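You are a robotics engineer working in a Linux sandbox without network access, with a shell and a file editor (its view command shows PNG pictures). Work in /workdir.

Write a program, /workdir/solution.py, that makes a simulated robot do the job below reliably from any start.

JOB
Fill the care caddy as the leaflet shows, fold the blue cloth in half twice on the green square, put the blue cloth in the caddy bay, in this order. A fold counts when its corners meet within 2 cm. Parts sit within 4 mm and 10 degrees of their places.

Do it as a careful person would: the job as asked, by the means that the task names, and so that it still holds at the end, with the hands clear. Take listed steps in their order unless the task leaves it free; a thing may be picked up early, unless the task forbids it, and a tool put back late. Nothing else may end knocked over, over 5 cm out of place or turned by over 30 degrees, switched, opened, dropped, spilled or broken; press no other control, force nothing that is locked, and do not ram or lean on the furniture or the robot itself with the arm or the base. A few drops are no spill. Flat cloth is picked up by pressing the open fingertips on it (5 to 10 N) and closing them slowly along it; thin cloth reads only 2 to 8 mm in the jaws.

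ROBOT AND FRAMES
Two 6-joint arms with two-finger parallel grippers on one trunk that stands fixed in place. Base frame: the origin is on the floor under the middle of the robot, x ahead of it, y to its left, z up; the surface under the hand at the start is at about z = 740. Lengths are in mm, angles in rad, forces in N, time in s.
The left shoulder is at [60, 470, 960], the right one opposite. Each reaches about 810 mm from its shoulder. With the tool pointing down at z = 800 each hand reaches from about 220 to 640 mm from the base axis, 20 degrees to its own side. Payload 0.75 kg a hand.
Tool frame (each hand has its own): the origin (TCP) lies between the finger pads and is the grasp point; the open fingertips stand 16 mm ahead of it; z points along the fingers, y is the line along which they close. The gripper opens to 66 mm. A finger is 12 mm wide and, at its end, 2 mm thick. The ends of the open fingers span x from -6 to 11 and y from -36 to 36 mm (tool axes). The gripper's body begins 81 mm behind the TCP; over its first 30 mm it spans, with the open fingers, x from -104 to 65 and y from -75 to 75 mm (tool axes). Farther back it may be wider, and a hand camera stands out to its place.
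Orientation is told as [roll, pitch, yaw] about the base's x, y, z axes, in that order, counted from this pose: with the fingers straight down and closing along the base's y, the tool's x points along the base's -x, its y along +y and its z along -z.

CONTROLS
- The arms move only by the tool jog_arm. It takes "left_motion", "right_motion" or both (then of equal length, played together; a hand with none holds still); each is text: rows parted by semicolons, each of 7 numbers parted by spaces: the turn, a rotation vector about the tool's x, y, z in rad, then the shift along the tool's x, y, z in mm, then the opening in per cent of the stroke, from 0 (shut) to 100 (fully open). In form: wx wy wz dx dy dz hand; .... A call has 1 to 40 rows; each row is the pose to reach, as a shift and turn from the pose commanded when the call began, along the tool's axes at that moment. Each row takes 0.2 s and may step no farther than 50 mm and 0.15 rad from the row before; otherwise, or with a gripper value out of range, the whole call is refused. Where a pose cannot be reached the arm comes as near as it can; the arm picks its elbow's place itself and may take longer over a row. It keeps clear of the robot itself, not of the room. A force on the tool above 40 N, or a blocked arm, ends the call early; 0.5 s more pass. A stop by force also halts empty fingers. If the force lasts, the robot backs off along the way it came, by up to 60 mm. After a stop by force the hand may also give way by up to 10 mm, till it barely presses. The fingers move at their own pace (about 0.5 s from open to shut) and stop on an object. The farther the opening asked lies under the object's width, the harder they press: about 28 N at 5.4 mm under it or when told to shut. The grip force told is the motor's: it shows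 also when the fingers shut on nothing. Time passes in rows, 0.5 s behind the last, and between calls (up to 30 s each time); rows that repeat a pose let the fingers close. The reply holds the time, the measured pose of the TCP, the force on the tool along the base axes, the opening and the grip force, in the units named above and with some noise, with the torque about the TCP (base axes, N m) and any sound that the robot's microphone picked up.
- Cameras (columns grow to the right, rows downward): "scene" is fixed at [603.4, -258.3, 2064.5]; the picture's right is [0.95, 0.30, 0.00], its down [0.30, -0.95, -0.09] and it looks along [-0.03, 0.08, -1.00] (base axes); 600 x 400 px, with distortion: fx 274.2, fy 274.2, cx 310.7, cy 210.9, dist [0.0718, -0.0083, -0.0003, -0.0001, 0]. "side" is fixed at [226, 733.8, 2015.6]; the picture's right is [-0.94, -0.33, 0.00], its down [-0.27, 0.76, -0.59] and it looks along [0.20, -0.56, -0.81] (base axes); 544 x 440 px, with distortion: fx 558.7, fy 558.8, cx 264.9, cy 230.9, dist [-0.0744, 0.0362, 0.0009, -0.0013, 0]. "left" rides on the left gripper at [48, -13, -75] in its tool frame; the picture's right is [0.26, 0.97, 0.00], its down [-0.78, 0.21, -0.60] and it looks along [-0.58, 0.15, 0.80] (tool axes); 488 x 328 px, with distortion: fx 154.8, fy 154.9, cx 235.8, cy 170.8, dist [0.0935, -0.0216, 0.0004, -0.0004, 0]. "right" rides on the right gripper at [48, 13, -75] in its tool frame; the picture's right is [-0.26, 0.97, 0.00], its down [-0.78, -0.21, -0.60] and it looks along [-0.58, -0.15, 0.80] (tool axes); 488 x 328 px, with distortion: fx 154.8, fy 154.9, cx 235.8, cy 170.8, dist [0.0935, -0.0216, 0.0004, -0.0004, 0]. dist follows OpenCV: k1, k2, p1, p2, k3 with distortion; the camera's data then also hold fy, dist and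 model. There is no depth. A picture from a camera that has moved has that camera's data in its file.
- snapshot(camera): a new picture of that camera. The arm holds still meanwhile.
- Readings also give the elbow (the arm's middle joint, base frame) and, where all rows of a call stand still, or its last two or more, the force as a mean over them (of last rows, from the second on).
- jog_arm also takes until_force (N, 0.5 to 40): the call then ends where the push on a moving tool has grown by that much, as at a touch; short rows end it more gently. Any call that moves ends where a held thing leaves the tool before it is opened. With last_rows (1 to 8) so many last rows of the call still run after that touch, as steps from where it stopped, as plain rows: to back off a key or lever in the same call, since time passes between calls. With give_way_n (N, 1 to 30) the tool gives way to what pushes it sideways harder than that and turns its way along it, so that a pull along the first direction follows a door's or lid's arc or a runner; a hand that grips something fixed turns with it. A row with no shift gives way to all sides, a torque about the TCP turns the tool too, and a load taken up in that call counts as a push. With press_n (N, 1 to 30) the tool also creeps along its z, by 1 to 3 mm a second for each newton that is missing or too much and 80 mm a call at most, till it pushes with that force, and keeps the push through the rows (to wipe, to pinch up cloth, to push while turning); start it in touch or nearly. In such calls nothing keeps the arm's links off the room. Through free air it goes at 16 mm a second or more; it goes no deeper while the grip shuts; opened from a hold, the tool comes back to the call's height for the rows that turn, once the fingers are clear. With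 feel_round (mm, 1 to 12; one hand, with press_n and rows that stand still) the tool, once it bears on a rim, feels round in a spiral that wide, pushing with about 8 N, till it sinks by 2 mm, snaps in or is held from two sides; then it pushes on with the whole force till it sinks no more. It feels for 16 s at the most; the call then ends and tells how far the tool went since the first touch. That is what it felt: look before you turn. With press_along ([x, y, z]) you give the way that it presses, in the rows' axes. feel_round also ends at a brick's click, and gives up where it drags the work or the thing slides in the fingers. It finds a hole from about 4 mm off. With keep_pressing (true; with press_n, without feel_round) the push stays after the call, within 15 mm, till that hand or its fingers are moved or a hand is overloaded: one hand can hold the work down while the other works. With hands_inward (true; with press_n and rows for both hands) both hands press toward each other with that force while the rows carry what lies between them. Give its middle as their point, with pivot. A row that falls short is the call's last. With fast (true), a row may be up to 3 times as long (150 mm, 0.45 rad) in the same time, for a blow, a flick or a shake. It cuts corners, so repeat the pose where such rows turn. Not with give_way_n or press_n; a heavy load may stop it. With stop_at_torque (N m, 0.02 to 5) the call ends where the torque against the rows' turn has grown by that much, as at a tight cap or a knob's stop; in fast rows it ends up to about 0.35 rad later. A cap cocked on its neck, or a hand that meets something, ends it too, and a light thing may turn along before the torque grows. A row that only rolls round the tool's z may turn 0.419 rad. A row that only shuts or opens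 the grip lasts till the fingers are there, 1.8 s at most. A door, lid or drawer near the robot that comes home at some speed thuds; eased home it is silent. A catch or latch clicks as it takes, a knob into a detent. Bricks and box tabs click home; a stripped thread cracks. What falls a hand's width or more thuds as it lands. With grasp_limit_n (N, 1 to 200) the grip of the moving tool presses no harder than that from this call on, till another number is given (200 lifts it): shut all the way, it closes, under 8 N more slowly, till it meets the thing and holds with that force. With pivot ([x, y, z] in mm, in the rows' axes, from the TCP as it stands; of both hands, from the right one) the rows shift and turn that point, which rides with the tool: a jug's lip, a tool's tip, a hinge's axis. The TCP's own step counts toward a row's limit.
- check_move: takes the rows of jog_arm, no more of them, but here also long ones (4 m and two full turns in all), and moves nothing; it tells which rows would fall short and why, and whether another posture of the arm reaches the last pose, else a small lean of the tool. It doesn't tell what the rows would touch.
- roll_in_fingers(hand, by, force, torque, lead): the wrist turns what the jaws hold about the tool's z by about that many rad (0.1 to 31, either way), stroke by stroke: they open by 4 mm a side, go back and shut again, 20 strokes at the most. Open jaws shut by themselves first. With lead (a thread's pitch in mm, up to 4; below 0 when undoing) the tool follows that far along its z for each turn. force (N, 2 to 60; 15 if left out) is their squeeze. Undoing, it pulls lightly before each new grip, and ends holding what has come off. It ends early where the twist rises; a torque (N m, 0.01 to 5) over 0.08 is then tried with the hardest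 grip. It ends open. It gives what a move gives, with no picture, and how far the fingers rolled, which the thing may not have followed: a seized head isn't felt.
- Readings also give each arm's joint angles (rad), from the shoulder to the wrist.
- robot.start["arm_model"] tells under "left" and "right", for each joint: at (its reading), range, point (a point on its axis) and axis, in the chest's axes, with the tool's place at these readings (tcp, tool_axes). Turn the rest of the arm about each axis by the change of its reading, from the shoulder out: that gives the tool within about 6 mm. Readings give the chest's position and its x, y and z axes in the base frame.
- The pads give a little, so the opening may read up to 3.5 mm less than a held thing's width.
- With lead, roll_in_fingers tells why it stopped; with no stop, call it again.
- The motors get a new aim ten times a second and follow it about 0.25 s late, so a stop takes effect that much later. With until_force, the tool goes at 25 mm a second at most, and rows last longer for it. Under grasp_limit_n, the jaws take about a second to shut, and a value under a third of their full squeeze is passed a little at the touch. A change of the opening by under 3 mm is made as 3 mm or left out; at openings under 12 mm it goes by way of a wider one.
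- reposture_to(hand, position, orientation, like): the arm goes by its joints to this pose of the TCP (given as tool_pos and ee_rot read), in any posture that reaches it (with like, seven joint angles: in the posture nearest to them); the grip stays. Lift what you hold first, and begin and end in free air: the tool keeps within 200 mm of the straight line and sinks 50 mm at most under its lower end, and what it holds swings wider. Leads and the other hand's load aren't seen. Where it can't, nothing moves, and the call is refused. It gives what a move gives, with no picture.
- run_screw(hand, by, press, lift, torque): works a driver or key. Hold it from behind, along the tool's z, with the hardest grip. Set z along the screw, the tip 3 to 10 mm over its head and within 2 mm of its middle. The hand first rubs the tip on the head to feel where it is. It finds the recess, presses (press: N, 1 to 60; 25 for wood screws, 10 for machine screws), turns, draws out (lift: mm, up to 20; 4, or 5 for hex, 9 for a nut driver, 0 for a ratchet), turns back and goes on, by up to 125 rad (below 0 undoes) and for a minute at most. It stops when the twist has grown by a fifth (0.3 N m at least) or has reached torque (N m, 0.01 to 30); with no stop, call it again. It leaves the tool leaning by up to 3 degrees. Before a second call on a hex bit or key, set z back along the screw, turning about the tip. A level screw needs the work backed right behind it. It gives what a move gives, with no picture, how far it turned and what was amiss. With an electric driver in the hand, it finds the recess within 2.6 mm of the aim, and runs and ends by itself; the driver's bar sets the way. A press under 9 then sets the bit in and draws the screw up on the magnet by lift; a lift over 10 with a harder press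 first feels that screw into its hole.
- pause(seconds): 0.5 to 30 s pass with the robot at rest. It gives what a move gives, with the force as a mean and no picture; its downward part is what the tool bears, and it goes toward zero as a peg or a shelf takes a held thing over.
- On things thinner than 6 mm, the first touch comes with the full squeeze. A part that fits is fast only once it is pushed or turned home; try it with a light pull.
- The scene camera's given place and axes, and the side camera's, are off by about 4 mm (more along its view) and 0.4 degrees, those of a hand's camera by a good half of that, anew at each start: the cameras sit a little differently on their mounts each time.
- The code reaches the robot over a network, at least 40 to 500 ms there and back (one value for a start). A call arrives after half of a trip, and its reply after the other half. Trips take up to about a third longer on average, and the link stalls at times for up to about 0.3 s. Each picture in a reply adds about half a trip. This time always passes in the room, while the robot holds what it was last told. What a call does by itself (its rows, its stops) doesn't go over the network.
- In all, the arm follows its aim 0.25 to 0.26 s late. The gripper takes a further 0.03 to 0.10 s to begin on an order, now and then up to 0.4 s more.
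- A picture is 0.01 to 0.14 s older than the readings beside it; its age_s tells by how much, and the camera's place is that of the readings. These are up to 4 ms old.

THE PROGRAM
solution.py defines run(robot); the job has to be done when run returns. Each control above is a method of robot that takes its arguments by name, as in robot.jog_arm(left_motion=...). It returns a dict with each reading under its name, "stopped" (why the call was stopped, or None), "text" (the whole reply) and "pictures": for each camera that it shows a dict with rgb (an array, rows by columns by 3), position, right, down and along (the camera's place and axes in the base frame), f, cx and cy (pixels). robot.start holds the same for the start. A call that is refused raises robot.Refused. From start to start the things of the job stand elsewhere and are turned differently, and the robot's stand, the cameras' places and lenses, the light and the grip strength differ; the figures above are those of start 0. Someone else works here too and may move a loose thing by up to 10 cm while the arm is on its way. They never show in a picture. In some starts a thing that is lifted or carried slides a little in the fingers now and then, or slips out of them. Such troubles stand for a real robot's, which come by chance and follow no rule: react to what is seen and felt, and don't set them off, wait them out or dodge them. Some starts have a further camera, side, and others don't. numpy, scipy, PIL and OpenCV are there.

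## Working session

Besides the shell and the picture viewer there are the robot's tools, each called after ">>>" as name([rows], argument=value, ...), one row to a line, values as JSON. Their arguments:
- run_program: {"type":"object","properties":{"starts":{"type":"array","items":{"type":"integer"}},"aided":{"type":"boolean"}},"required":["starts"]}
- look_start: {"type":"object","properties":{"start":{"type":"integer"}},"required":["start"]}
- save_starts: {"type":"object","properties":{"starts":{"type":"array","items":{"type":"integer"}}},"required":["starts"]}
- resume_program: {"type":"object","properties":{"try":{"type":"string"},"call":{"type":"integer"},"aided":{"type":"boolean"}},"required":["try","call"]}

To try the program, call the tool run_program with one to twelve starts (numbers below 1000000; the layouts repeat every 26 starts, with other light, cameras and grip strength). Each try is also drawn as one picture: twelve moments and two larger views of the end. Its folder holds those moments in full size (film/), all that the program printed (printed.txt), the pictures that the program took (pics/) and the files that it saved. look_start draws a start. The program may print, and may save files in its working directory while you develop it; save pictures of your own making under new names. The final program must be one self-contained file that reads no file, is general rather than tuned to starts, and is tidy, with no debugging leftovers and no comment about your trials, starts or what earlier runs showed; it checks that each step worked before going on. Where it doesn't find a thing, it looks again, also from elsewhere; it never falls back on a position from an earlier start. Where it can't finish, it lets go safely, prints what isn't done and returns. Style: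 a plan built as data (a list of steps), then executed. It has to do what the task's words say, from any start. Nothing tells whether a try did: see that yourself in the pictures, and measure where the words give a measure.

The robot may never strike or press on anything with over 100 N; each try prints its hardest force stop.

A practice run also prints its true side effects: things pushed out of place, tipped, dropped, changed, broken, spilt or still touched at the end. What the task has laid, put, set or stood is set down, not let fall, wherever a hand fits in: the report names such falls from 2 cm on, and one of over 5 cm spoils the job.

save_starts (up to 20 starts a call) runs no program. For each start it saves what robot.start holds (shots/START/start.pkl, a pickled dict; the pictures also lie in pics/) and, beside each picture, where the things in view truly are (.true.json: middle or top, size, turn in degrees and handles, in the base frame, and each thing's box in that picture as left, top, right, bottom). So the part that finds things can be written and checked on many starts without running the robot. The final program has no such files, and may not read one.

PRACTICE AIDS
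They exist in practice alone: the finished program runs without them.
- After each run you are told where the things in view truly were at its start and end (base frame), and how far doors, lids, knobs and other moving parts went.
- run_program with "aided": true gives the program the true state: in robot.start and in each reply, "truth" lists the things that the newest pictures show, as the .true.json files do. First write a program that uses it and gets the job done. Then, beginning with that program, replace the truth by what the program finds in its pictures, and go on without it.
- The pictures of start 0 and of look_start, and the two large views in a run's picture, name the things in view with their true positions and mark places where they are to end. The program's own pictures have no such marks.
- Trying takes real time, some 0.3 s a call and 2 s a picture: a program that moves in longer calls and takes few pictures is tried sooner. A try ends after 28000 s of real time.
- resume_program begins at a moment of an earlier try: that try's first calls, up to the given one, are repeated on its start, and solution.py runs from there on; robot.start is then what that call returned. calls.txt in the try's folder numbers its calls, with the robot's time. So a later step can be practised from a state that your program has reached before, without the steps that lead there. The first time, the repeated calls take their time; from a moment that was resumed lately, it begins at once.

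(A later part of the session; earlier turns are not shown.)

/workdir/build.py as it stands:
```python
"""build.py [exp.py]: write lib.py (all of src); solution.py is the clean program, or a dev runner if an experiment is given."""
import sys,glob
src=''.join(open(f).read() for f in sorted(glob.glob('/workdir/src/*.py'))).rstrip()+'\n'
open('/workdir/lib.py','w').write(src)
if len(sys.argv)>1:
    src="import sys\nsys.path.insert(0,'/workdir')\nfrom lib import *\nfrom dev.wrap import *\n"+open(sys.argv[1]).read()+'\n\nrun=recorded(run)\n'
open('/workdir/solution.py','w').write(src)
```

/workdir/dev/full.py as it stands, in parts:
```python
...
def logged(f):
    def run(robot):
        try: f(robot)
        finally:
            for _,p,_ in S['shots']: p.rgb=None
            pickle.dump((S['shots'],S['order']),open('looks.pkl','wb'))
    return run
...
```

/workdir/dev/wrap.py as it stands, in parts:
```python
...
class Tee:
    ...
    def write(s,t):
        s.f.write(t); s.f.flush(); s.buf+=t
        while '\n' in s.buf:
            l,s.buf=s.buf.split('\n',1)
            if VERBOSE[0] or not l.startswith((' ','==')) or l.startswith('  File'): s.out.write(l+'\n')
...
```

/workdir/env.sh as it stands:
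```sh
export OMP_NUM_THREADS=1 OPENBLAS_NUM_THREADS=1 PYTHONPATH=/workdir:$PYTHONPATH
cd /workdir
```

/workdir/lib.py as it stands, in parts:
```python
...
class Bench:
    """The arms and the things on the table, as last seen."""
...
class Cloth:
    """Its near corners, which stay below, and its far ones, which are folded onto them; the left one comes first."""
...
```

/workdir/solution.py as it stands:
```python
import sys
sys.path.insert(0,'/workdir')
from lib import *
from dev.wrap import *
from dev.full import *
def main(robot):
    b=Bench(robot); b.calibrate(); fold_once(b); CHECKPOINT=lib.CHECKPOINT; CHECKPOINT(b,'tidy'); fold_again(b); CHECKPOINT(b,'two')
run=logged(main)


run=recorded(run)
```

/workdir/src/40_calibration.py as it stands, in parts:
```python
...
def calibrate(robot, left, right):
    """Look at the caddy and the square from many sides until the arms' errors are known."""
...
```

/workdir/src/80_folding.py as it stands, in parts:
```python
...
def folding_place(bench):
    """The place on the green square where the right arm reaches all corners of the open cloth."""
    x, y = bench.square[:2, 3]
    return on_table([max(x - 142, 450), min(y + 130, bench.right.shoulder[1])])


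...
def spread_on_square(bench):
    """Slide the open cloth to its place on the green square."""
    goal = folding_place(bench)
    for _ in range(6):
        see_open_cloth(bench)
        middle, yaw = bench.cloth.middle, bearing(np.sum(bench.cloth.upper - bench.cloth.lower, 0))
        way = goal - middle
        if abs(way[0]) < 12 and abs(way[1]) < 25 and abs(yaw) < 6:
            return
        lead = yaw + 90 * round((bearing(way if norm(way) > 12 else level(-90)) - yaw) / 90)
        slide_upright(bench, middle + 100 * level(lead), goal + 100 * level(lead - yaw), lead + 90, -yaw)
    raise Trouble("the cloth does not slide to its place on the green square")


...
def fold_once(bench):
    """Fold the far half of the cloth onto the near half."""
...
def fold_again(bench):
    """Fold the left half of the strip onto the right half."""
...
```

>>> run_program(starts=[53], aided=true)

```text
start 53: the program ran to its end; ended at 117 s after 39 calls; force stops 0; side effects: none; picture: runs/097_start53/film.png
truly, at the start (base frame, mm): grease tub middle [318.0, 281.0, 764.0], turned 23.0 degrees; oil bottle middle [314.0, 113.0, 785.0], turned -151.0 degrees; red nozzle brush middle [277.0, -146.0, 793.0], turned -61.0 degrees; yellow nozzle brush middle [325.0, -76.0, 793.0], turned -124.0 degrees; purple nozzle brush middle [327.0, 33.0, 793.0], turned -76.0 degrees; grease tub lid middle [275.0, 195.0, 746.0], turned 81.0 degrees; oil bottle cap middle [294.0, -17.0, 749.0], turned 88.0 degrees; blue cloth middle [452.0, -188.0, 741.0], its own corners [[265.0, -106.0, 741.0], [363.0, -365.0, 741.0], [630.0, -271.0, 741.0], [529.0, -8.0, 743.0]], 100% lying open; green square top [527.0, -515.0, 740.0], turned 90.0 degrees; caddy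 bay top [462.0, 100.0, 744.0], turned 90.0 degrees; care caddy middle [462.0, 155.0, 750.0], turned -90.0 degrees
truly, at the end (base frame, mm): grease tub middle [318.0, 281.0, 764.0], turned 23.0 degrees; oil bottle middle [314.0, 113.0, 785.0], turned -151.0 degrees; red nozzle brush middle [277.0, -146.0, 793.0], turned -61.0 degrees; yellow nozzle brush middle [325.0, -76.0, 793.0], turned -124.0 degrees; purple nozzle brush middle [327.0, 33.0, 793.0], turned -76.0 degrees; grease tub lid middle [275.0, 195.0, 746.0], turned 81.0 degrees; oil bottle cap middle [294.0, -17.0, 749.0], turned 88.0 degrees; blue cloth middle [452.0, -188.0, 741.0], its own corners [[265.0, -106.0, 741.0], [363.0, -365.0, 741.0], [630.0, -271.0, 741.0], [529.0, -8.0, 743.0]], 100% lying open; green square top [527.0, -515.0, 740.0], turned 90.0 degrees; caddy bay top [462.0, 100.0, 744.0], turned 90.0 degrees; fuse carton middle [512.0, 713.0, 750.0], turned -96.0 degrees; care caddy middle [462.0, 155.0, 750.0], turned -90.0 degrees; filter cartridge middle [602.0, 718.0, 750.0], turned -90.0 degrees
truly, parts that move: white spares box right front ear turns from 90 (shut) to 0 (open) degrees: -0 at the start, -0 to -0 on the way, -0 at the end
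Traceback (most recent call last):
  File "/workdir/dev/wrap.py", line 35, in g
  File "/workdir/dev/full.py", line 40, in run
  File "solution.py", line 7, in main
  File "/workdir/lib.py", line 1908, in fold_once
  File "/workdir/lib.py", line 1830, in spread_on_square
  File "/workdir/lib.py", line 1814, in see_open_cloth
AttributeError: 'NoneType' object has no attribute 'middle'
```

```bash
cd /workdir; cat runs/097_start53/full.txt | cut -c1-220
```

```text
 calibrated on 17 pictures; 82% of the left camera's edges fit, 74% of the right camera's edges fit
Traceback (most recent call last):
  File "/workdir/dev/wrap.py", line 35, in g
    try: f(r)
         ~^^^
  File "/workdir/dev/full.py", line 40, in run
    try: f(robot)
         ~^^^^^^^
  File "solution.py", line 7, in main
    b=Bench(robot); b.calibrate(); fold_once(b); CHECKPOINT=lib.CHECKPOINT; CHECKPOINT(b,'tidy'); fold_again(b); CHECKPOINT(b,'two')
                                   ~~~~~~~~~^^^
  File "/workdir/lib.py", line 1908, in fold_once
    spread_on_square(bench)
    ~~~~~~~~~~~~~~~~^^^^^^^
  File "/workdir/lib.py", line 1830, in spread_on_square
    see_open_cloth(bench)
    ~~~~~~~~~~~~~~^^^^^^^
  File "/workdir/lib.py", line 1814, in see_open_cloth
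    spots = [bench.cloth.middle] * bool(bench.cloth) + [(x - 50, y + 350), folding_place(bench), (x, y - 120), (x + 90, y + 100)]
             ^^^^^^^^^^^^^^^^^^
AttributeError: 'NoneType' object has no attribute 'middle'
 calls 39 wall 93 cpu 9
```

```bash
cd /workdir; . ./env.sh; python - <<'EOF'
def sub(f,a,b):
    s=open(f).read(); assert s.count(a)==1,(f,a,s.count(a)); open(f,'w').write(s.replace(a,b))
sub('src/80_folding.py','''    spots = [bench.cloth.middle] * bool(bench.cloth) + [(x - 50, y + 350), folding_place(bench), (x, y - 120), (x + 90, y + 100)]
    for spot in spots:''','''    spots = [(x - 50, y + 350), folding_place(bench), (x, y - 120), (x + 90, y + 100)]
    for spot in [bench.cloth.middle, *spots] if bench.cloth else spots:''')
sub('src/80_folding.py','''lead + 90, -yaw)
''','''lead + 90, -yaw)
        bench.cloth = Cloth(bench.cloth.lower + way, bench.cloth.upper + way)
''')
EOF
cat > exp/c1.py <<'EOF'
from dev.full import *
def main(robot):
    CHECKPOINT=lib.CHECKPOINT; b=Bench(robot); b.calibrate(); CHECKPOINT(b,'calibrated'); fold_once(b); CHECKPOINT(b,'tidy'); fold_again(b); CHECKPOINT(b,'two')
run=logged(main)
EOF
python build.py exp/c1.py; python -c "import solution"
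```

```text
(no output)
```

>>> run_program(starts=[53], aided=true)

```text
start 53: the program ran to its end; ended at 275 s after 100 calls; force stops 0; side effects: none; picture: runs/098_start53/film.png
truly, at the start (base frame, mm): grease tub middle [318.0, 281.0, 764.0], turned 23.0 degrees; oil bottle middle [314.0, 113.0, 785.0], turned -151.0 degrees; red nozzle brush middle [277.0, -146.0, 793.0], turned -61.0 degrees; yellow nozzle brush middle [325.0, -76.0, 793.0], turned -124.0 degrees; purple nozzle brush middle [327.0, 33.0, 793.0], turned -76.0 degrees; grease tub lid middle [275.0, 195.0, 746.0], turned 81.0 degrees; oil bottle cap middle [294.0, -17.0, 749.0], turned 88.0 degrees; blue cloth middle [452.0, -188.0, 741.0], its own corners [[265.0, -106.0, 741.0], [363.0, -365.0, 741.0], [630.0, -271.0, 741.0], [529.0, -8.0, 743.0]], 100% lying open; green square top [527.0, -515.0, 740.0], turned 90.0 degrees; caddy bay top [462.0, 100.0, 744.0], turned 90.0 degrees; care caddy middle [462.0, 155.0, 750.0], turned -90.0 degrees
truly, at the end (base frame, mm): grease tub middle [318.0, 281.0, 764.0], turned 23.0 degrees; oil bottle middle [314.0, 113.0, 785.0], turned -151.0 degrees; red nozzle brush middle [277.0, -146.0, 793.0], turned -61.0 degrees; yellow nozzle brush middle [325.0, -76.0, 793.0], turned -124.0 degrees; purple nozzle brush middle [327.0, 33.0, 793.0], turned -76.0 degrees; grease tub lid middle [275.0, 195.0, 746.0], turned 81.0 degrees; oil bottle cap middle [294.0, -17.0, 749.0], turned 88.0 degrees; blue cloth middle [358.0, -543.0, 745.0], its own corners [[292.0, -597.0, 757.0], [302.0, -596.0, 741.0], [283.0, -598.0, 741.0], [279.0, -590.0, 758.0]], 30% lying open; green square top [527.0, -515.0, 740.0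], turned 90.0 degrees; caddy bay top [462.0, 100.0, 744.0], turned 90.0 degrees; seal tin middle [422.0, 718.0, 750.0], turned -78.0 degrees; fuse carton middle [512.0, 713.0, 750.0], turned -96.0 degrees; care caddy middle [462.0, 155.0, 750.0], turned -90.0 degrees; filter cartridge middle [602.0, 718.0, 750.0], turned -90.0 degrees
truly, parts that move: white spares box right front ear turns from 90 (shut) to 0 (open) degrees: -0 at the start, -0 to -0 on the way, -0 at the end
```

```bash
cd /workdir; cat runs/098_start53/full.txt | cut -c1-220
```

```text
 calibrated on 17 pictures; 81% of the left camera's edges fit, 73% of the right camera's edges fit
== checkpoint 39 calibrated
  R open 0.67 err [[6,-2],[2,-1],[5,-1],[-1,1]] top 5.0
  R open 0.75 err [[4,-8],[2,-1],[0,-1],[7,2]] top 3.0
   far corner 0.79 [-0.7 -1.9  0. ]
   pinch width 2.3
  R strip true A [-4,18] B [-6,-16] seen [-5,18] [1,3] err [[-2,-2],[1,-2],[-1,-2],[-5,-21]] DC 279 top 30
   crease [144.7 140.5 134.4 134.3 130.1 130.  125.8]
== checkpoint 70 one
   pinch width 1.8
  R strip true A [-11,-2] B [-18,-3] seen [4,0] [2,2] err [[5,-5],[2,-3],[-10,-3],[-18,-8]] DC 272 top 20
== checkpoint 87 tidy
   pinch width 2.3
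   stack [ 356.7 -541.2] 37 [146.5 161. ] 0.91
  R stack spread 24/29 DCAB [[0,0,17],[10,1,1],[-14,7,18],[-10,-1,1]] top 25 open 0.3 from bay [-100,-641]
== checkpoint 100 two
 calls 100 wall 287 cpu 12
```

```bash
cd /workdir; ls; wc -l src/*; cat env.sh; cat build.py
```

```text
__pycache__
build.py
dev
env.sh
exp
lib.py
model16.pkl
model2.pkl
mont.py
old
pics
runs
shots
sim
solution.py
src
start0
summ.py
t.py
t1.log
v
    24 src/00_head.py
    97 src/10_geometry.py
   231 src/20_arm.py
    70 src/25_gripper.py
   195 src/30_picture.py
   262 src/40_calibration.py
   190 src/50_parts.py
   111 src/55_bench.py
   134 src/60_handling.py
   170 src/65_filling.py
   168 src/70_cloth_sight.py
   126 src/75_cloth_moves.py
   226 src/80_folding.py
    83 src/90_plan.py
  2087 total
export OMP_NUM_THREADS=1 OPENBLAS_NUM_THREADS=1 PYTHONPATH=/workdir:$PYTHONPATH
cd /workdir
"""build.py [exp.py]: write lib.py (all of src); solution.py is the clean program, or a dev runner if an experiment is given."""
import sys,glob
src=''.join(open(f).read() for f in sorted(glob.glob('/workdir/src/*.py'))).rstrip()+'\n'
open('/workdir/lib.py','w').write(src)
if len(sys.argv)>1:
    src="import sys\nsys.path.insert(0,'/workdir')\nfrom lib import *\nfrom dev.wrap import *\n"+open(sys.argv[1]).read()+'\n\nrun=recorded(run)\n'
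open('/workdir/solution.py','w').write(src)
```

```bash
cd /workdir; cat src/70_cloth_sight.py
```

```text
# ---------------------------------------------------------------- the cloth and how it is seen

CLOTH = 281.0                     # the side of the open cloth
LEFT, RIGHT = 0, 1
ACROSS, INWARD = np.arange(-56, 57, 2.0), np.arange(-60, 110, 1.0)     # the map of a corner: its rows and columns
EDGE_STEPS = np.arange(-2, 9)     # by how many columns an edge may go inward from one row to the next


@dataclass
class Cloth:
    """Its near corners, which stay below, and its far ones, which are folded onto them; the left one comes first."""
    lower: np.ndarray
    upper: np.ndarray

    @property
    def middle(self):
        return on_table(np.mean([self.lower, self.upper], (0, 1)))

    def frame(self, side):
        """The frame of a lower corner: x runs towards the crease, y towards the other side."""
        leftward = flat(self.lower[LEFT] - self.lower[RIGHT])
        return pose(on_table(self.lower[side]), np.c_[np.cross(leftward, UP), leftward * (1 if side == RIGHT else -1), UP])

    def gap(self, side):
        return apply(inverse(self.frame(side)), self.upper[side])[:2]


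def blueness(rgb):
    """About 0.11 for the cloth and not over 0 for the rest, in light and in shade."""
    red, green, blue = np.moveaxis(rgb, -1, 0)
    return np.minimum(blue - green, 2 * (green - red)) / (red + green + blue + 0.02)


def cloth_evidence(pictures, grid):
    """For each point, 1 where the cloth shows, -1 where something else does and 0 where it is out of sight."""
    votes = 0
    for picture in pictures:
        pixels = picture.pixels(grid)
        votes += np.where(blueness(picture.sample(picture.rgb, pixels)) > 0.045, 1, -1) * picture.shows(pixels)
    return np.sign(votes)


def cloth_points(pictures, around, reach, height):
    """The points of the largest patch of cloth near a place, taken to lie at this height over the table."""
    grid = table_grid(around[0] + reach * np.array([-1, 1]), around[1] + reach * np.array([-1, 1]), 2.0, TABLE + height)
    patches, count = ndimage.label(ndimage.binary_opening(cloth_evidence(pictures, grid) > 0))
    return grid[patches == 1 + np.argmax(np.bincount(patches.ravel(), minlength=2)[1:])]


def corner_edges(length):
    """The two edges of a corner that lies at the origin with the cloth towards x and y."""
    places = np.arange(6, length, 4.0)[:, None]
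    return Edges.join([Edges.of(places * along, along, -inward, "blue") for along, inward in (np.eye(3)[:2], np.eye(3)[1::-1])])


def fit_corner(frame, pictures, length, doubt):
    """The frame of a single corner near this one, and the share of its edges that show there."""
    edges = corner_edges(length)
    return fit(lambda eye: edges, frame, pictures, (doubt, doubt, 0, 0, 0, 4), (10, 6, 4, 2.5, 1.5))


def open_cloth(pictures, grid):
    """The cloth that lies open in these pictures, and how much of it does."""
    square, score = best_square(cloth_evidence(pictures, grid), grid, CLOTH / 2)
    if score < 0.45:
        return None, 0.0
    corners, shares = [], []
    for x, y in ((-1, 1), (-1, -1), (1, 1), (1, -1)):
        guess = square @ pose([x * CLOTH / 2, y * CLOTH / 2, 1], np.diag([-x, -y, 1.0]))
        seen, share = fit_corner(guess, pictures, 110, 6)
        corners.append((seen if share > 0.4 else guess)[:3, 3])
        shares.append(share)
    return Cloth(*np.reshape(corners, (2, 2, 3))), min(shares)


def corner_map(picture, corner, inward):
    """In each row of a corner's map, where the cloth begins; and for each cell, how plainly an edge shows on the cloth."""
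    across = np.arange(ACROSS[0], ACROSS[-1] + 1)[:, None, None] * np.cross(UP, inward)
    pixels = picture.pixels(corner + across + INWARD[:, None] * inward)
    rgb = picture.sample(picture.rgb, pixels)
    cloth = ndimage.binary_opening((blueness(ndimage.gaussian_filter(rgb, (0.7, 0.7, 0))) > 0.04) & picture.shows(pixels))
    inner = ndimage.binary_erosion(cloth, iterations=2, border_value=1)
    if inner.sum() < 500:
        raise Trouble("the cloth's corner is not where it was")
    nearest = ndimage.distance_transform_edt(~inner, return_distances=False, return_indices=True)
    shade = np.log(rgb.sum(-1) + 0.05)[tuple(nearest)]
    a, b, aa, ab, bb = (ndimage.gaussian_filter(shade, 1.1, order) for order in ((1, 0), (0, 1), (2, 0), (1, 1), (0, 2)))
    line = (aa + bb) / 2 + np.hypot((aa - bb) / 2, ab) + 0.2 * np.hypot(a, b)
    line = np.where(inner, np.clip(line / (np.median(line[inner]) + 0.004) - 1.6, -1, 1.5), -0.3)
    outline = np.where(cloth.any(1), INWARD[cloth.argmax(1)] - 2, INWARD[-1])
    return outline[::2], ndimage.maximum_filter1d(line, 2, 0)[::2]


def cheapest_edges(cost):
    """For each cell, the cost of the best edge from there to the first row, and a function that gives its columns."""
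    total, steps = cost.copy(), np.zeros(cost.shape, int)
    reached = np.clip(np.arange(len(INWARD)) + EDGE_STEPS[:, None], 0, len(INWARD) - 1)
    for row in range(1, len(cost)):
        options = total[row - 1][reached] + 0.07 * np.abs(EDGE_STEPS - 2)[:, None] ** 1.5
        total[row] += options.min(0)
        steps[row] = np.take_along_axis(reached, options.argmin(0)[None], 0)[0]

    def columns(row, column):
        return columns(row - 1, steps[row, column]) + [column] if row else [column]
    return total, columns


def two_corners(picture, frame, upper_doubt, lower_doubt=7.0):
    """The upper and the lower corner of two layers; frame is where both are expected, within about these doubts.

    The upper layer's edges follow the outline or a dark line; the lower layer has to account for the rest of the outline.
    """
    corner, inward = frame[:3, 3] + 2 * UP, unit(frame[:3, 0] + frame[:3, 1])
    outline, line = corner_map(picture, corner, inward)
    depth = INWARD - outline[:, None]
    cost = np.where(depth < -1, 3.0, np.where(depth < 2.7, -0.25, -line)) * np.exp(-0.5 * (ACROSS / 45) ** 2)[:, None]
    (first, first_columns), (last, last_columns) = cheapest_edges(cost), cheapest_edges(cost[::-1])
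    uppers = first + last[::-1] - cost + 0.5 * (ACROSS[:, None] ** 2 + INWARD ** 2) / upper_doubt ** 2

    aside, within, slant = np.meshgrid(*[np.arange(-24, 25, 1.5)] * 2, np.arange(-15, 16, 3.0), indexing="ij")
    run = ACROSS - aside[..., None]
    miss = (within[..., None] + np.abs(run) * np.tan(np.radians(45 + slant))[..., None] - outline) / (1.2 + 0.036 * np.abs(run))
    misfit = np.array([run < 0, run >= 0]) * miss ** 2 / (1 + miss ** 2) * np.exp(-0.5 * (ACROSS / 21) ** 2)
    protrusion, shortfall = 2.25 * np.sum(misfit * (miss < 0), -1) + 0.5 * (slant / 7) ** 2, 0.5 * misfit * (miss > 0)
    aside, within = aside[..., 0], within[..., 0]

    def pair(row, column):
        edge = INWARD[first_columns(row, column) + last_columns(len(ACROSS) - 1 - row, column)[-2::-1]]
        lowers = np.min(protrusion + shortfall @ np.clip((edge - outline - 2) / 2, 0, 1), -1).sum(0)
        lowers += 3 * np.log1p((aside ** 2 + within ** 2) / (2 * lower_doubt) ** 2)
        best = lowers.argmin()
        return uppers[row, column] + lowers.min(), [(ACROSS[row], INWARD[column] - 1.5), (aside.flat[best], within.flat[best] + 1)]

    peaks = sorted(np.argwhere(uppers == ndimage.minimum_filter(uppers, (7, 13))), key=lambda cell: uppers[tuple(cell)])
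    return corner + np.array(min(pair(*cell) for cell in peaks[:6])[1]) @ [np.cross(UP, inward), inward]


def depths(points, frame, places):
    """How far the cloth reaches along a frame's x at these places on its y."""
    local = apply(inverse(frame), points)
    return np.array([local[np.abs(local[:, 1] - place) < 3, 0].max(initial=0) for place in places])


@dataclass
class Stack:
    """The cloth folded twice, by its outline: x of its frame runs from the loose corners to the folded one."""
    frame: np.ndarray
    sides: np.ndarray
    fullness: float
    folded_corner: np.ndarray

    @staticmethod
    def of(points, diagonal):
        """The stack that these points show, its diagonal having about that bearing."""
        if len(points) < 1000:
            raise Trouble("the folded cloth is not where it was")
        middle, sides, angle = cv2.minAreaRect(np.float32(points[:, :2]))
        frame = flat_pose(*middle, np.radians(wound_near(angle + 45, diagonal, 90)))
        along = apply(inverse(frame), points)[:, 0]
        tip = points[along > along.max() - 10].mean(0)
        tip += frame[:3, 0] * (along.max() - apply(inverse(frame), tip)[0])
        return Stack(frame, np.array(sides), 4 * len(points) / np.prod(sides), on_table(tip))

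    @property
    def tidy(self):
        return self.sides.max() < 180 and self.sides.min() > 110 and self.fullness > 0.75
```

```bash
cd /workdir; cat src/75_cloth_moves.py src/80_folding.py
```

```text
# ---------------------------------------------------------------- taking hold of the cloth
# A stance is x, y, z of the fingertips, the bearing of the line on which they close, and by how much
# the tool's back leans towards that bearing (degrees).

TIP = np.array([2.0, 0.0, FINGERTIP])
PINCH_FORCE, SLIDE_FORCE = 7, 5


def stance_pose(stance, flipped):
    x, y, z, closing, lean = stance
    axes = turn(level(closing + 90) * np.radians(lean)) @ tool_pose((0, 0, 0), closing + 90, 0, 180 * flipped)[:3, :3]
    return pose([x, y, z] - axes @ TIP, axes)


def way_through(stances, flipped):
    """The tool's poses, from 0 to 1, on straight lines from stance to stance."""
    stances = np.array(stances)
    marks = np.cumsum([0] + [max(norm(step[:3]), 1.5 * norm(step[3:]), 1) for step in np.diff(stances, axis=0)])
    return lambda share: stance_pose([np.interp(share * marks[-1], marks, column) for column in stances.T], flipped)


def better_flip(arm, stances):
    """Which way round the hand goes through these stances with more room in its joints."""
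    def room(flipped):
        tools = list(map(way_through(stances, flipped), np.linspace(0, 1, 41)))
        joints = np.array([arm.joints_for(tool) for tool in tools])
        return min(*map(arm.slack, tools), 30) - np.abs(joints[:, 5]).max() - 1000 * (np.abs(np.diff(joints, axis=0)).max() > 1.2)
    return max((False, True), key=room)


def downward(tool):
    return list(-tool[2, :3].round(4))


def hover(bench, arm, tool, opening, height=50.0):
    """Bring the hand over a pose, high enough on its way to clear the cloth."""
    bench.use(arm)
    arm.opening = opening
    travel(arm, shifted(tool, height * UP), bench.blocks() + [Block(bench.square, (SQUARE_HALF, SQUARE_HALF, 36))])


def bear_down(arm, tool, force, **options):
    """From just above, set the open fingertips on the cloth and press."""
    arm.line(tool, 90)
    arm.settle(tool, TIP, (2.5, 0.45), 3)
    arm.set_opening(arm.opening, 8, press_n=force, **options)


def release(arm):
    arm.set_opening(30)
    arm.line(shifted(arm.tool, -60 * arm.tool[:3, 2]), 80)


@dataclass
class Stroke:
    """How a corner is pinched and carried; its stances are told in the frame of the place that it goes to."""
    closing: float                # the direction from the outer finger to the inner one
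    fingers: tuple                # how far inside the corner they are set down
    tilt: float                   # lowers the outer finger, so that it meets the table
    stances: list
    speed: float = 110.0
    drift: tuple = ((0, 0), (0, 0))       # how far it is apt to take the two lower corners along, ahead and to the left

    def placed(self, corner, frame):
        """Its stances in the base frame, beginning with the one in which the corner is pinched."""
        inward = frame[:3, :3] @ level(self.closing)
        stances = [np.r_[on_table(corner + self.fingers[1] * inward, 3), bearing(inward), -self.tilt]]
        for *point, closing, lean in self.stances:
            closing = wound_near(bearing(frame[:3, :3] @ level(closing)), stances[-1][3])
            stances.append(np.r_[apply(frame, point), closing, lean])
        return stances

    def pinch_pose(self, corner, closing, flipped):
        middle = on_table(corner + np.mean(self.fingers) * level(closing), 8 + self.tilt)
        return stance_pose(np.r_[middle, closing, -self.tilt], flipped)


def carry_corner(bench, stroke, corner, frame, sight=None):
    """Pinch a corner and carry it through a stroke; sight(picture) may tell its place better from close by.

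    The inner finger pins the cloth while the outer one sweeps the corner up against it. False if that caught nothing.
    """
    arm, stances = bench.right, stroke.placed(corner, frame)
    flipped, closing, opening = better_flip(arm, stances), stances[0][3], stroke.fingers[1] - stroke.fingers[0]
    hover(bench, arm, stroke.pinch_pose(corner, closing, flipped), opening)
    if sight:
        corner = sight(arm.look())
    bear_down(arm, stroke.pinch_pose(corner, closing, flipped), PINCH_FORCE)
    shares, pressed = np.arange(1, 11) / 10, arm.command
    arm.jog([arm.backward(shifted(pressed, level(closing) * 0.575 * opening * min(share + 0.1, 1))) for share in shares],
            opening * (1 - shares), press_n=PINCH_FORCE)
    caught = arm.width > 0.8
    print("   pinch width", arm.width)
    if caught:
        way = way_through([np.r_[apply(arm.tool, TIP), stances[0][3:]], *stances[1:]], flipped)
        if arm.free_move(lambda share: arm.joints_for(way(share)), stroke.speed):
            arm.settle(way(1), TIP, (2, 3), 2)
    release(arm)
    return caught


def slide_poses(arm, start, end, twist, height, blocks):
    """The most upright poses in which two level fingertips press at start and, turned by twist, at end."""
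    for lean, swing in itertools.product(range(0, 55, 3), (0, -20, 20, -40, 40, -65, 65, -90, 90)):
        heading = arm.heading_to((start + end) / 2) + swing
        tools = [tool_pose(on_table(point, height), heading + share * twist, lean) @ pose(-TIP)
                 for point, share in ((start, -0.5), (end, 0.5))]
        if all(arm.slack(shifted(tool, -10 * UP)) > 3 and clearance(apply(tool, hand_points(60)), blocks) > 8 for tool in tools):
            return lean, tools
    return None


def slide(bench, arm, first, last):
    """Press the open fingertips on the cloth at one pose and push it along to another."""
    hover(bench, arm, first, 60)
    bear_down(arm, first, SLIDE_FORCE, press_along=downward(first))
    arm.line(at_height(last, arm.tool[2, 3]), 60, press_n=SLIDE_FORCE, press_along=downward(last))
    arm.lift(arm.tool[2, 3] + 50, 100)


def slide_upright(bench, start, end, closing, twist):
    stances = [np.r_[on_table(start, 9), closing, 0], np.r_[on_table(end, 9), closing + twist, 0]]
    flipped = better_flip(bench.right, stances)
    slide(bench, bench.right, *(stance_pose(stance, flipped) for stance in stances))


# ---------------------------------------------------------------- folding the cloth and stowing it

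# The left far corner is drawn across the cloth, which turns the right one over too; then it is lifted
# again to let the flap fall smooth, and laid on the left near corner.
FIRST_FOLD = Stroke(135, (-10, 34), 2, [(137, 171, 50, 155, 0), (-30, 168, 84, 165, 0), (-8, 102, 122, 190, 0),
                                        (-4, 20, 24, 220, 0), (122, 119, 169, 210, 0), (35, 34, 80, 220, 0),
                                        (0, 35, 55, 220, 0), (0, 22, 22, 222, 10), (20, 21, 14, 225, 25)],
                    151, ((10, 17), (-2, 17)))
SECOND_FOLD = Stroke(135, (-16, 44), 4, [(210, 60, 90, 145, 0), (130, 110, 100, 165, 0), (50, 100, 80, 195, 0),
                                         (35, 50, 60, 215, 0), (22, 22, 22, 225, 15)])
CLOSE_ENOUGH = 13.0               # the gap between two corners that is left as it is
MEETING = 20.0                    # the gap up to which a fold counts


def overview(bench, arm, target, height=TRAVEL + 75):
    return bench.view(arm, on_table(target), 5, height=height, sight=(0.2, 0, -1), gazes=(8,))


def peek(bench, frame):
    """A close picture of a corner, taken from outside along its diagonal."""
    inward = unit(frame[:3, 0] + frame[:3, 1])
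    hover(bench, bench.right, tool_pose(on_table(frame[:3, 3] - 70 * inward, 28 + FINGERTIP), bearing(inward), 0, 10), STROKE, 0)
    return bench.right.look()


def folding_place(bench):
    """The place on the green square where the right arm reaches all corners of the open cloth."""
    x, y = bench.square[:2, 3]
    return on_table([max(x - 142, 450), min(y + 130, bench.right.shoulder[1])])


def see_open_cloth(bench):
    """Find the open cloth, looking first where it was last; tells how well its least clear corner shows."""
    x, y = bench.square[:2, 3]
    grid = table_grid((x - 420, x + 340), (y - 340, y + 680), 4.0, TABLE)
    spots = [(x - 50, y + 350), folding_place(bench), (x, y - 120), (x + 90, y + 100)]
    for spot in [bench.cloth.middle, *spots] if bench.cloth else spots:
        cloth, share = open_cloth(overview(bench, bench.right, spot, TRAVEL + 150), grid)
        if cloth and norm(cloth.middle - on_table(spot)) > 70:
            cloth, share = open_cloth(overview(bench, bench.right, cloth.middle, TRAVEL + 150), grid)
        if cloth:
            bench.cloth = cloth
            NOTE(bench, "open %.2f" % share)
            return share
    raise Trouble("the open cloth is not to be seen")


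def spread_on_square(bench):
    """Slide the open cloth to its place on the green square."""
    goal = folding_place(bench)
    for _ in range(6):
        see_open_cloth(bench)
        middle, yaw = bench.cloth.middle, bearing(np.sum(bench.cloth.upper - bench.cloth.lower, 0))
        way = goal - middle
        if abs(way[0]) < 12 and abs(way[1]) < 25 and abs(yaw) < 6:
            return
        lead = yaw + 90 * round((bearing(way if norm(way) > 12 else level(-90)) - yaw) / 90)
        slide_upright(bench, middle + 100 * level(lead), goal + 100 * level(lead - yaw), lead + 90, -yaw)
        bench.cloth = Cloth(bench.cloth.lower + way, bench.cloth.upper + way)
    raise Trouble("the cloth does not slide to its place on the green square")


def carry_on(bench, stroke, side, sight=None):
    """Carry an upper corner onto its lower one, and note where that should leave the cloth."""
    cloth = bench.cloth
    caught = carry_corner(bench, stroke, cloth.upper[side], cloth.frame(side), sight)
    if caught:
        cloth.lower = cloth.lower + np.c_[stroke.drift, (0, 0)] @ cloth.frame(RIGHT)[:3, :3].T
    return caught


def see_strip(bench, handled=None):
    """Find the four corners of the cloth that is folded once, beginning at the side that was just handled."""
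    cloth = bench.cloth
    for side in (RIGHT, LEFT) if handled == RIGHT else (LEFT, RIGHT):
        frame = cloth.frame(side)
        cloth.upper[side], cloth.lower[side] = two_corners(peek(bench, frame), frame, 12 if side == handled else 30)
    NOTE(bench, "strip")


def crease_is_straight(bench):
    frame = bench.cloth.frame(RIGHT)
    middle = apply(frame, [CLOTH / 4, CLOTH / 2, 0])
    reach = depths(cloth_points(overview(bench, bench.right, middle), middle, 220, 8), frame, np.linspace(20, CLOTH - 20, 7))
    print("   crease", reach)
    return reach.min() > 105 and reach.max() < 170


def correction(side, gap, other_gap):
    """The stroke that moves an upper corner, which misses its lower one by this gap, onto it."""
    short, inside = gap
    drift = ((-3, 10), (-5, 14)) if side == LEFT else ((-3, -7), (2, -3))
    if short > 16:                # lift the flap, so that the crease can roll on
        stances = [(short + 16, inside + 24, 45, 45, 0), (8, 30, 60, 45, 0), (4, 18, 22, 45, -10)]
        drift = np.add(drift, [(-25, 0), (5, 0)][::1 if side == LEFT else -1])
    elif inside > 8 or short > 6:                         # pull it outward, low over the layer below
        stances = [(short / 2 + 22, inside / 2 + 18, 24, 45, 0), (15 if short > 6 else 21, 10, 16, 45, -10)]
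    elif short < min(other_gap[0] - 14, -22):             # take back a corner that alone went too far
        stances = [(50, 30, 62, 45, 0), (30, 22, 36, 45, -10)]
    else:                         # push the flap back towards the crease
        stances = [(25, 24, 20, 45, -10), (48, 24, 20, 45, -15)]
        drift = np.add(drift, [(10, 0), (0, 0)][::1 if side == LEFT else -1])
    return Stroke(45, (-10, 34), 2 if min(gap) < -15 else 0.7, stances + [(21, 21, 14, 45, -25)], drift=drift)


def even_up(bench):
    """Move the upper corners until they lie on the lower ones; tells whether they then meet."""
    cloth = bench.cloth
    for _ in range(3):
        gaps = [cloth.gap(LEFT), cloth.gap(RIGHT)]
        wide = [side for side in (LEFT, RIGHT) if norm(gaps[side]) > CLOSE_ENOUGH]
        if not wide:
            break
        side = max(wide, key=lambda side: norm(gaps[side]) * (1.3 if side == RIGHT else 1))
        carry_on(bench, correction(side, gaps[side], gaps[1 - side]), side)
        see_strip(bench, side)
    return max(norm(cloth.gap(LEFT)), norm(cloth.gap(RIGHT))) < MEETING


def fold_once(bench):
    """Fold the far half of the cloth onto the near half."""
    def far_corner(picture):
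        guess = pose(bench.cloth.upper[LEFT], bench.cloth.frame(LEFT)[:3, :3] * [-1, 1, 1])
        seen, share = fit_corner(guess, [picture], 70, 4)
        print("   far corner %.2f" % share, (seen - guess)[:3, 3])
        if share < 0.3:
            raise Trouble("the cloth's corner is not where it was")
        return seen[:3, 3]

    for _ in range(3):
        spread_on_square(bench)
        if carry_on(bench, FIRST_FOLD, LEFT, far_corner):
            break
    else:
        raise Trouble("the fingers do not catch the cloth's corner")
    see_strip(bench)
    straight = crease_is_straight(bench)
    CHECKPOINT(bench, "one")
    if not (straight and even_up(bench)):
        print("the corners of the first fold do not meet")


def see_stack(bench, arm, around, diagonal, height=8.0):
    stack = Stack.of(cloth_points(overview(bench, arm, around), around, 220, height), diagonal)
    print("   stack", stack.frame[:2, 3], "%.0f" % bearing(stack.frame[:3, 0]), stack.sides, "%.2f" % stack.fullness)
    NOTE(bench, "stack")
    return stack


def fold_again(bench):
    """Fold the left half of the strip onto the right half."""
    cloth = bench.cloth
    place, behind = cloth.frame(RIGHT), bench.square[0, 3] - SQUARE_HALF + 15 - cloth.lower[:, 0].min()
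    if behind > 5:
        start = apply(place, [80, CLOTH / 2, 0])
        slide_upright(bench, start, start + (behind + 10) * level(0), bearing(place[:3, 1]), 0)
        cloth.lower = cloth.lower + (behind + 10) * level(0)
        see_strip(bench)
    for _ in range(3):
        ends = (cloth.lower + cloth.upper) / 2
        along = flat(ends[LEFT] - ends[RIGHT])
        place = pose(on_table(ends[RIGHT]), np.c_[along, np.cross(along, UP), UP])
        if carry_corner(bench, SECOND_FOLD, ends[LEFT], place):
            break
        see_strip(bench)
    bench.stack = see_stack(bench, bench.right, apply(place, [70, 70, 0]), bearing(along) - 45)
    if not bench.stack.tidy:
        raise Trouble("the second fold did not come out square")


def bay_frame(bench):
    """The middle of the bay, at the table's height; its x is the diagonal along which the cloth comes in."""
    return flat_pose(*apply(bench.caddy, BAY_CENTRE)[:2], np.radians(bearing(bench.caddy[:3, 0]) + 45))


def drag_stroke(bench):
    """The stroke that draws the stack by its folded corner over the bay's wall, as far in as the arm reaches."""
    arm, stack, bay = bench.right, bench.stack, bay_frame(bench)
    back = bearing(bay[:3, 0]) + 180

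    def lean_for(point):
        leans = range(12, 41, 2)
        return next((lean for lean in leans if arm.slack(stance_pose([*apply(bay, point), back, lean], False)) > 3), None)

    end = next(reach for reach in range(55, -200, -5) if lean_for((reach, 0, 20)))
    start, closing = apply(inverse(bay), stack.folded_corner), bearing(-stack.frame[:3, 0]) - back + 180
    points = [(-250, -46, 45), (-190, -21, 53), (min(end - 45, -40), 0, 53), (end - 20, 0, 41), (end, 0, 20)]
    leans = np.maximum.accumulate([lean_for(point) or 40 for point in points])
    lifted = (*(start + 20 * level(closing) + 45 * UP), closing, 0)
    return Stroke(closing, (-15, 47), 6, [lifted] + [(*point, 180, lean) for point, lean in zip(points, leans)], 90)


def stow(bench):
    """Draw the folded cloth into the bay and slide it to the middle."""
    bay = bay_frame(bench)
    diagonal = bearing(bay[:3, 0])
    for _ in range(3):
        if carry_corner(bench, drag_stroke(bench), bench.stack.folded_corner, bay):
            break
        bench.stack = see_stack(bench, bench.right, bench.stack.frame[:3, 3], bearing(bench.stack.frame[:3, 0]))
    CHECKPOINT(bench, "dragged")
    arm = bench.right
    for _ in range(5):
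        stack = see_stack(bench, arm, bay[:3, 3], diagonal, 14)
        way, twist = (bay - stack.frame)[:3, 3], diagonal - bearing(stack.frame[:3, 0])
        if np.abs(way @ bench.caddy[:3, :2]).max() < 10 and abs(twist) < 9:
            return
        lead = min(10 + norm(way) / 2, 40)
        ways = {arm: slide_poses(arm, apply(stack.frame, [lead, 0, 0]), apply(bay, [lead, 0, 0]), twist, 26, bench.blocks())
                for arm in bench.arms}
        if not any(ways.values()):
            break
        arm = min(filter(ways.get, ways), key=lambda option: ways[option][0] + 15 * (option is not arm))
        print("   shove", arm.name, ways[arm][0], way, twist)
        slide(bench, arm, *ways[arm][1])
    raise Trouble("the cloth does not lie in the middle of the bay")


def NOTE(*args):
    pass


def CHECKPOINT(*args):
    pass
```

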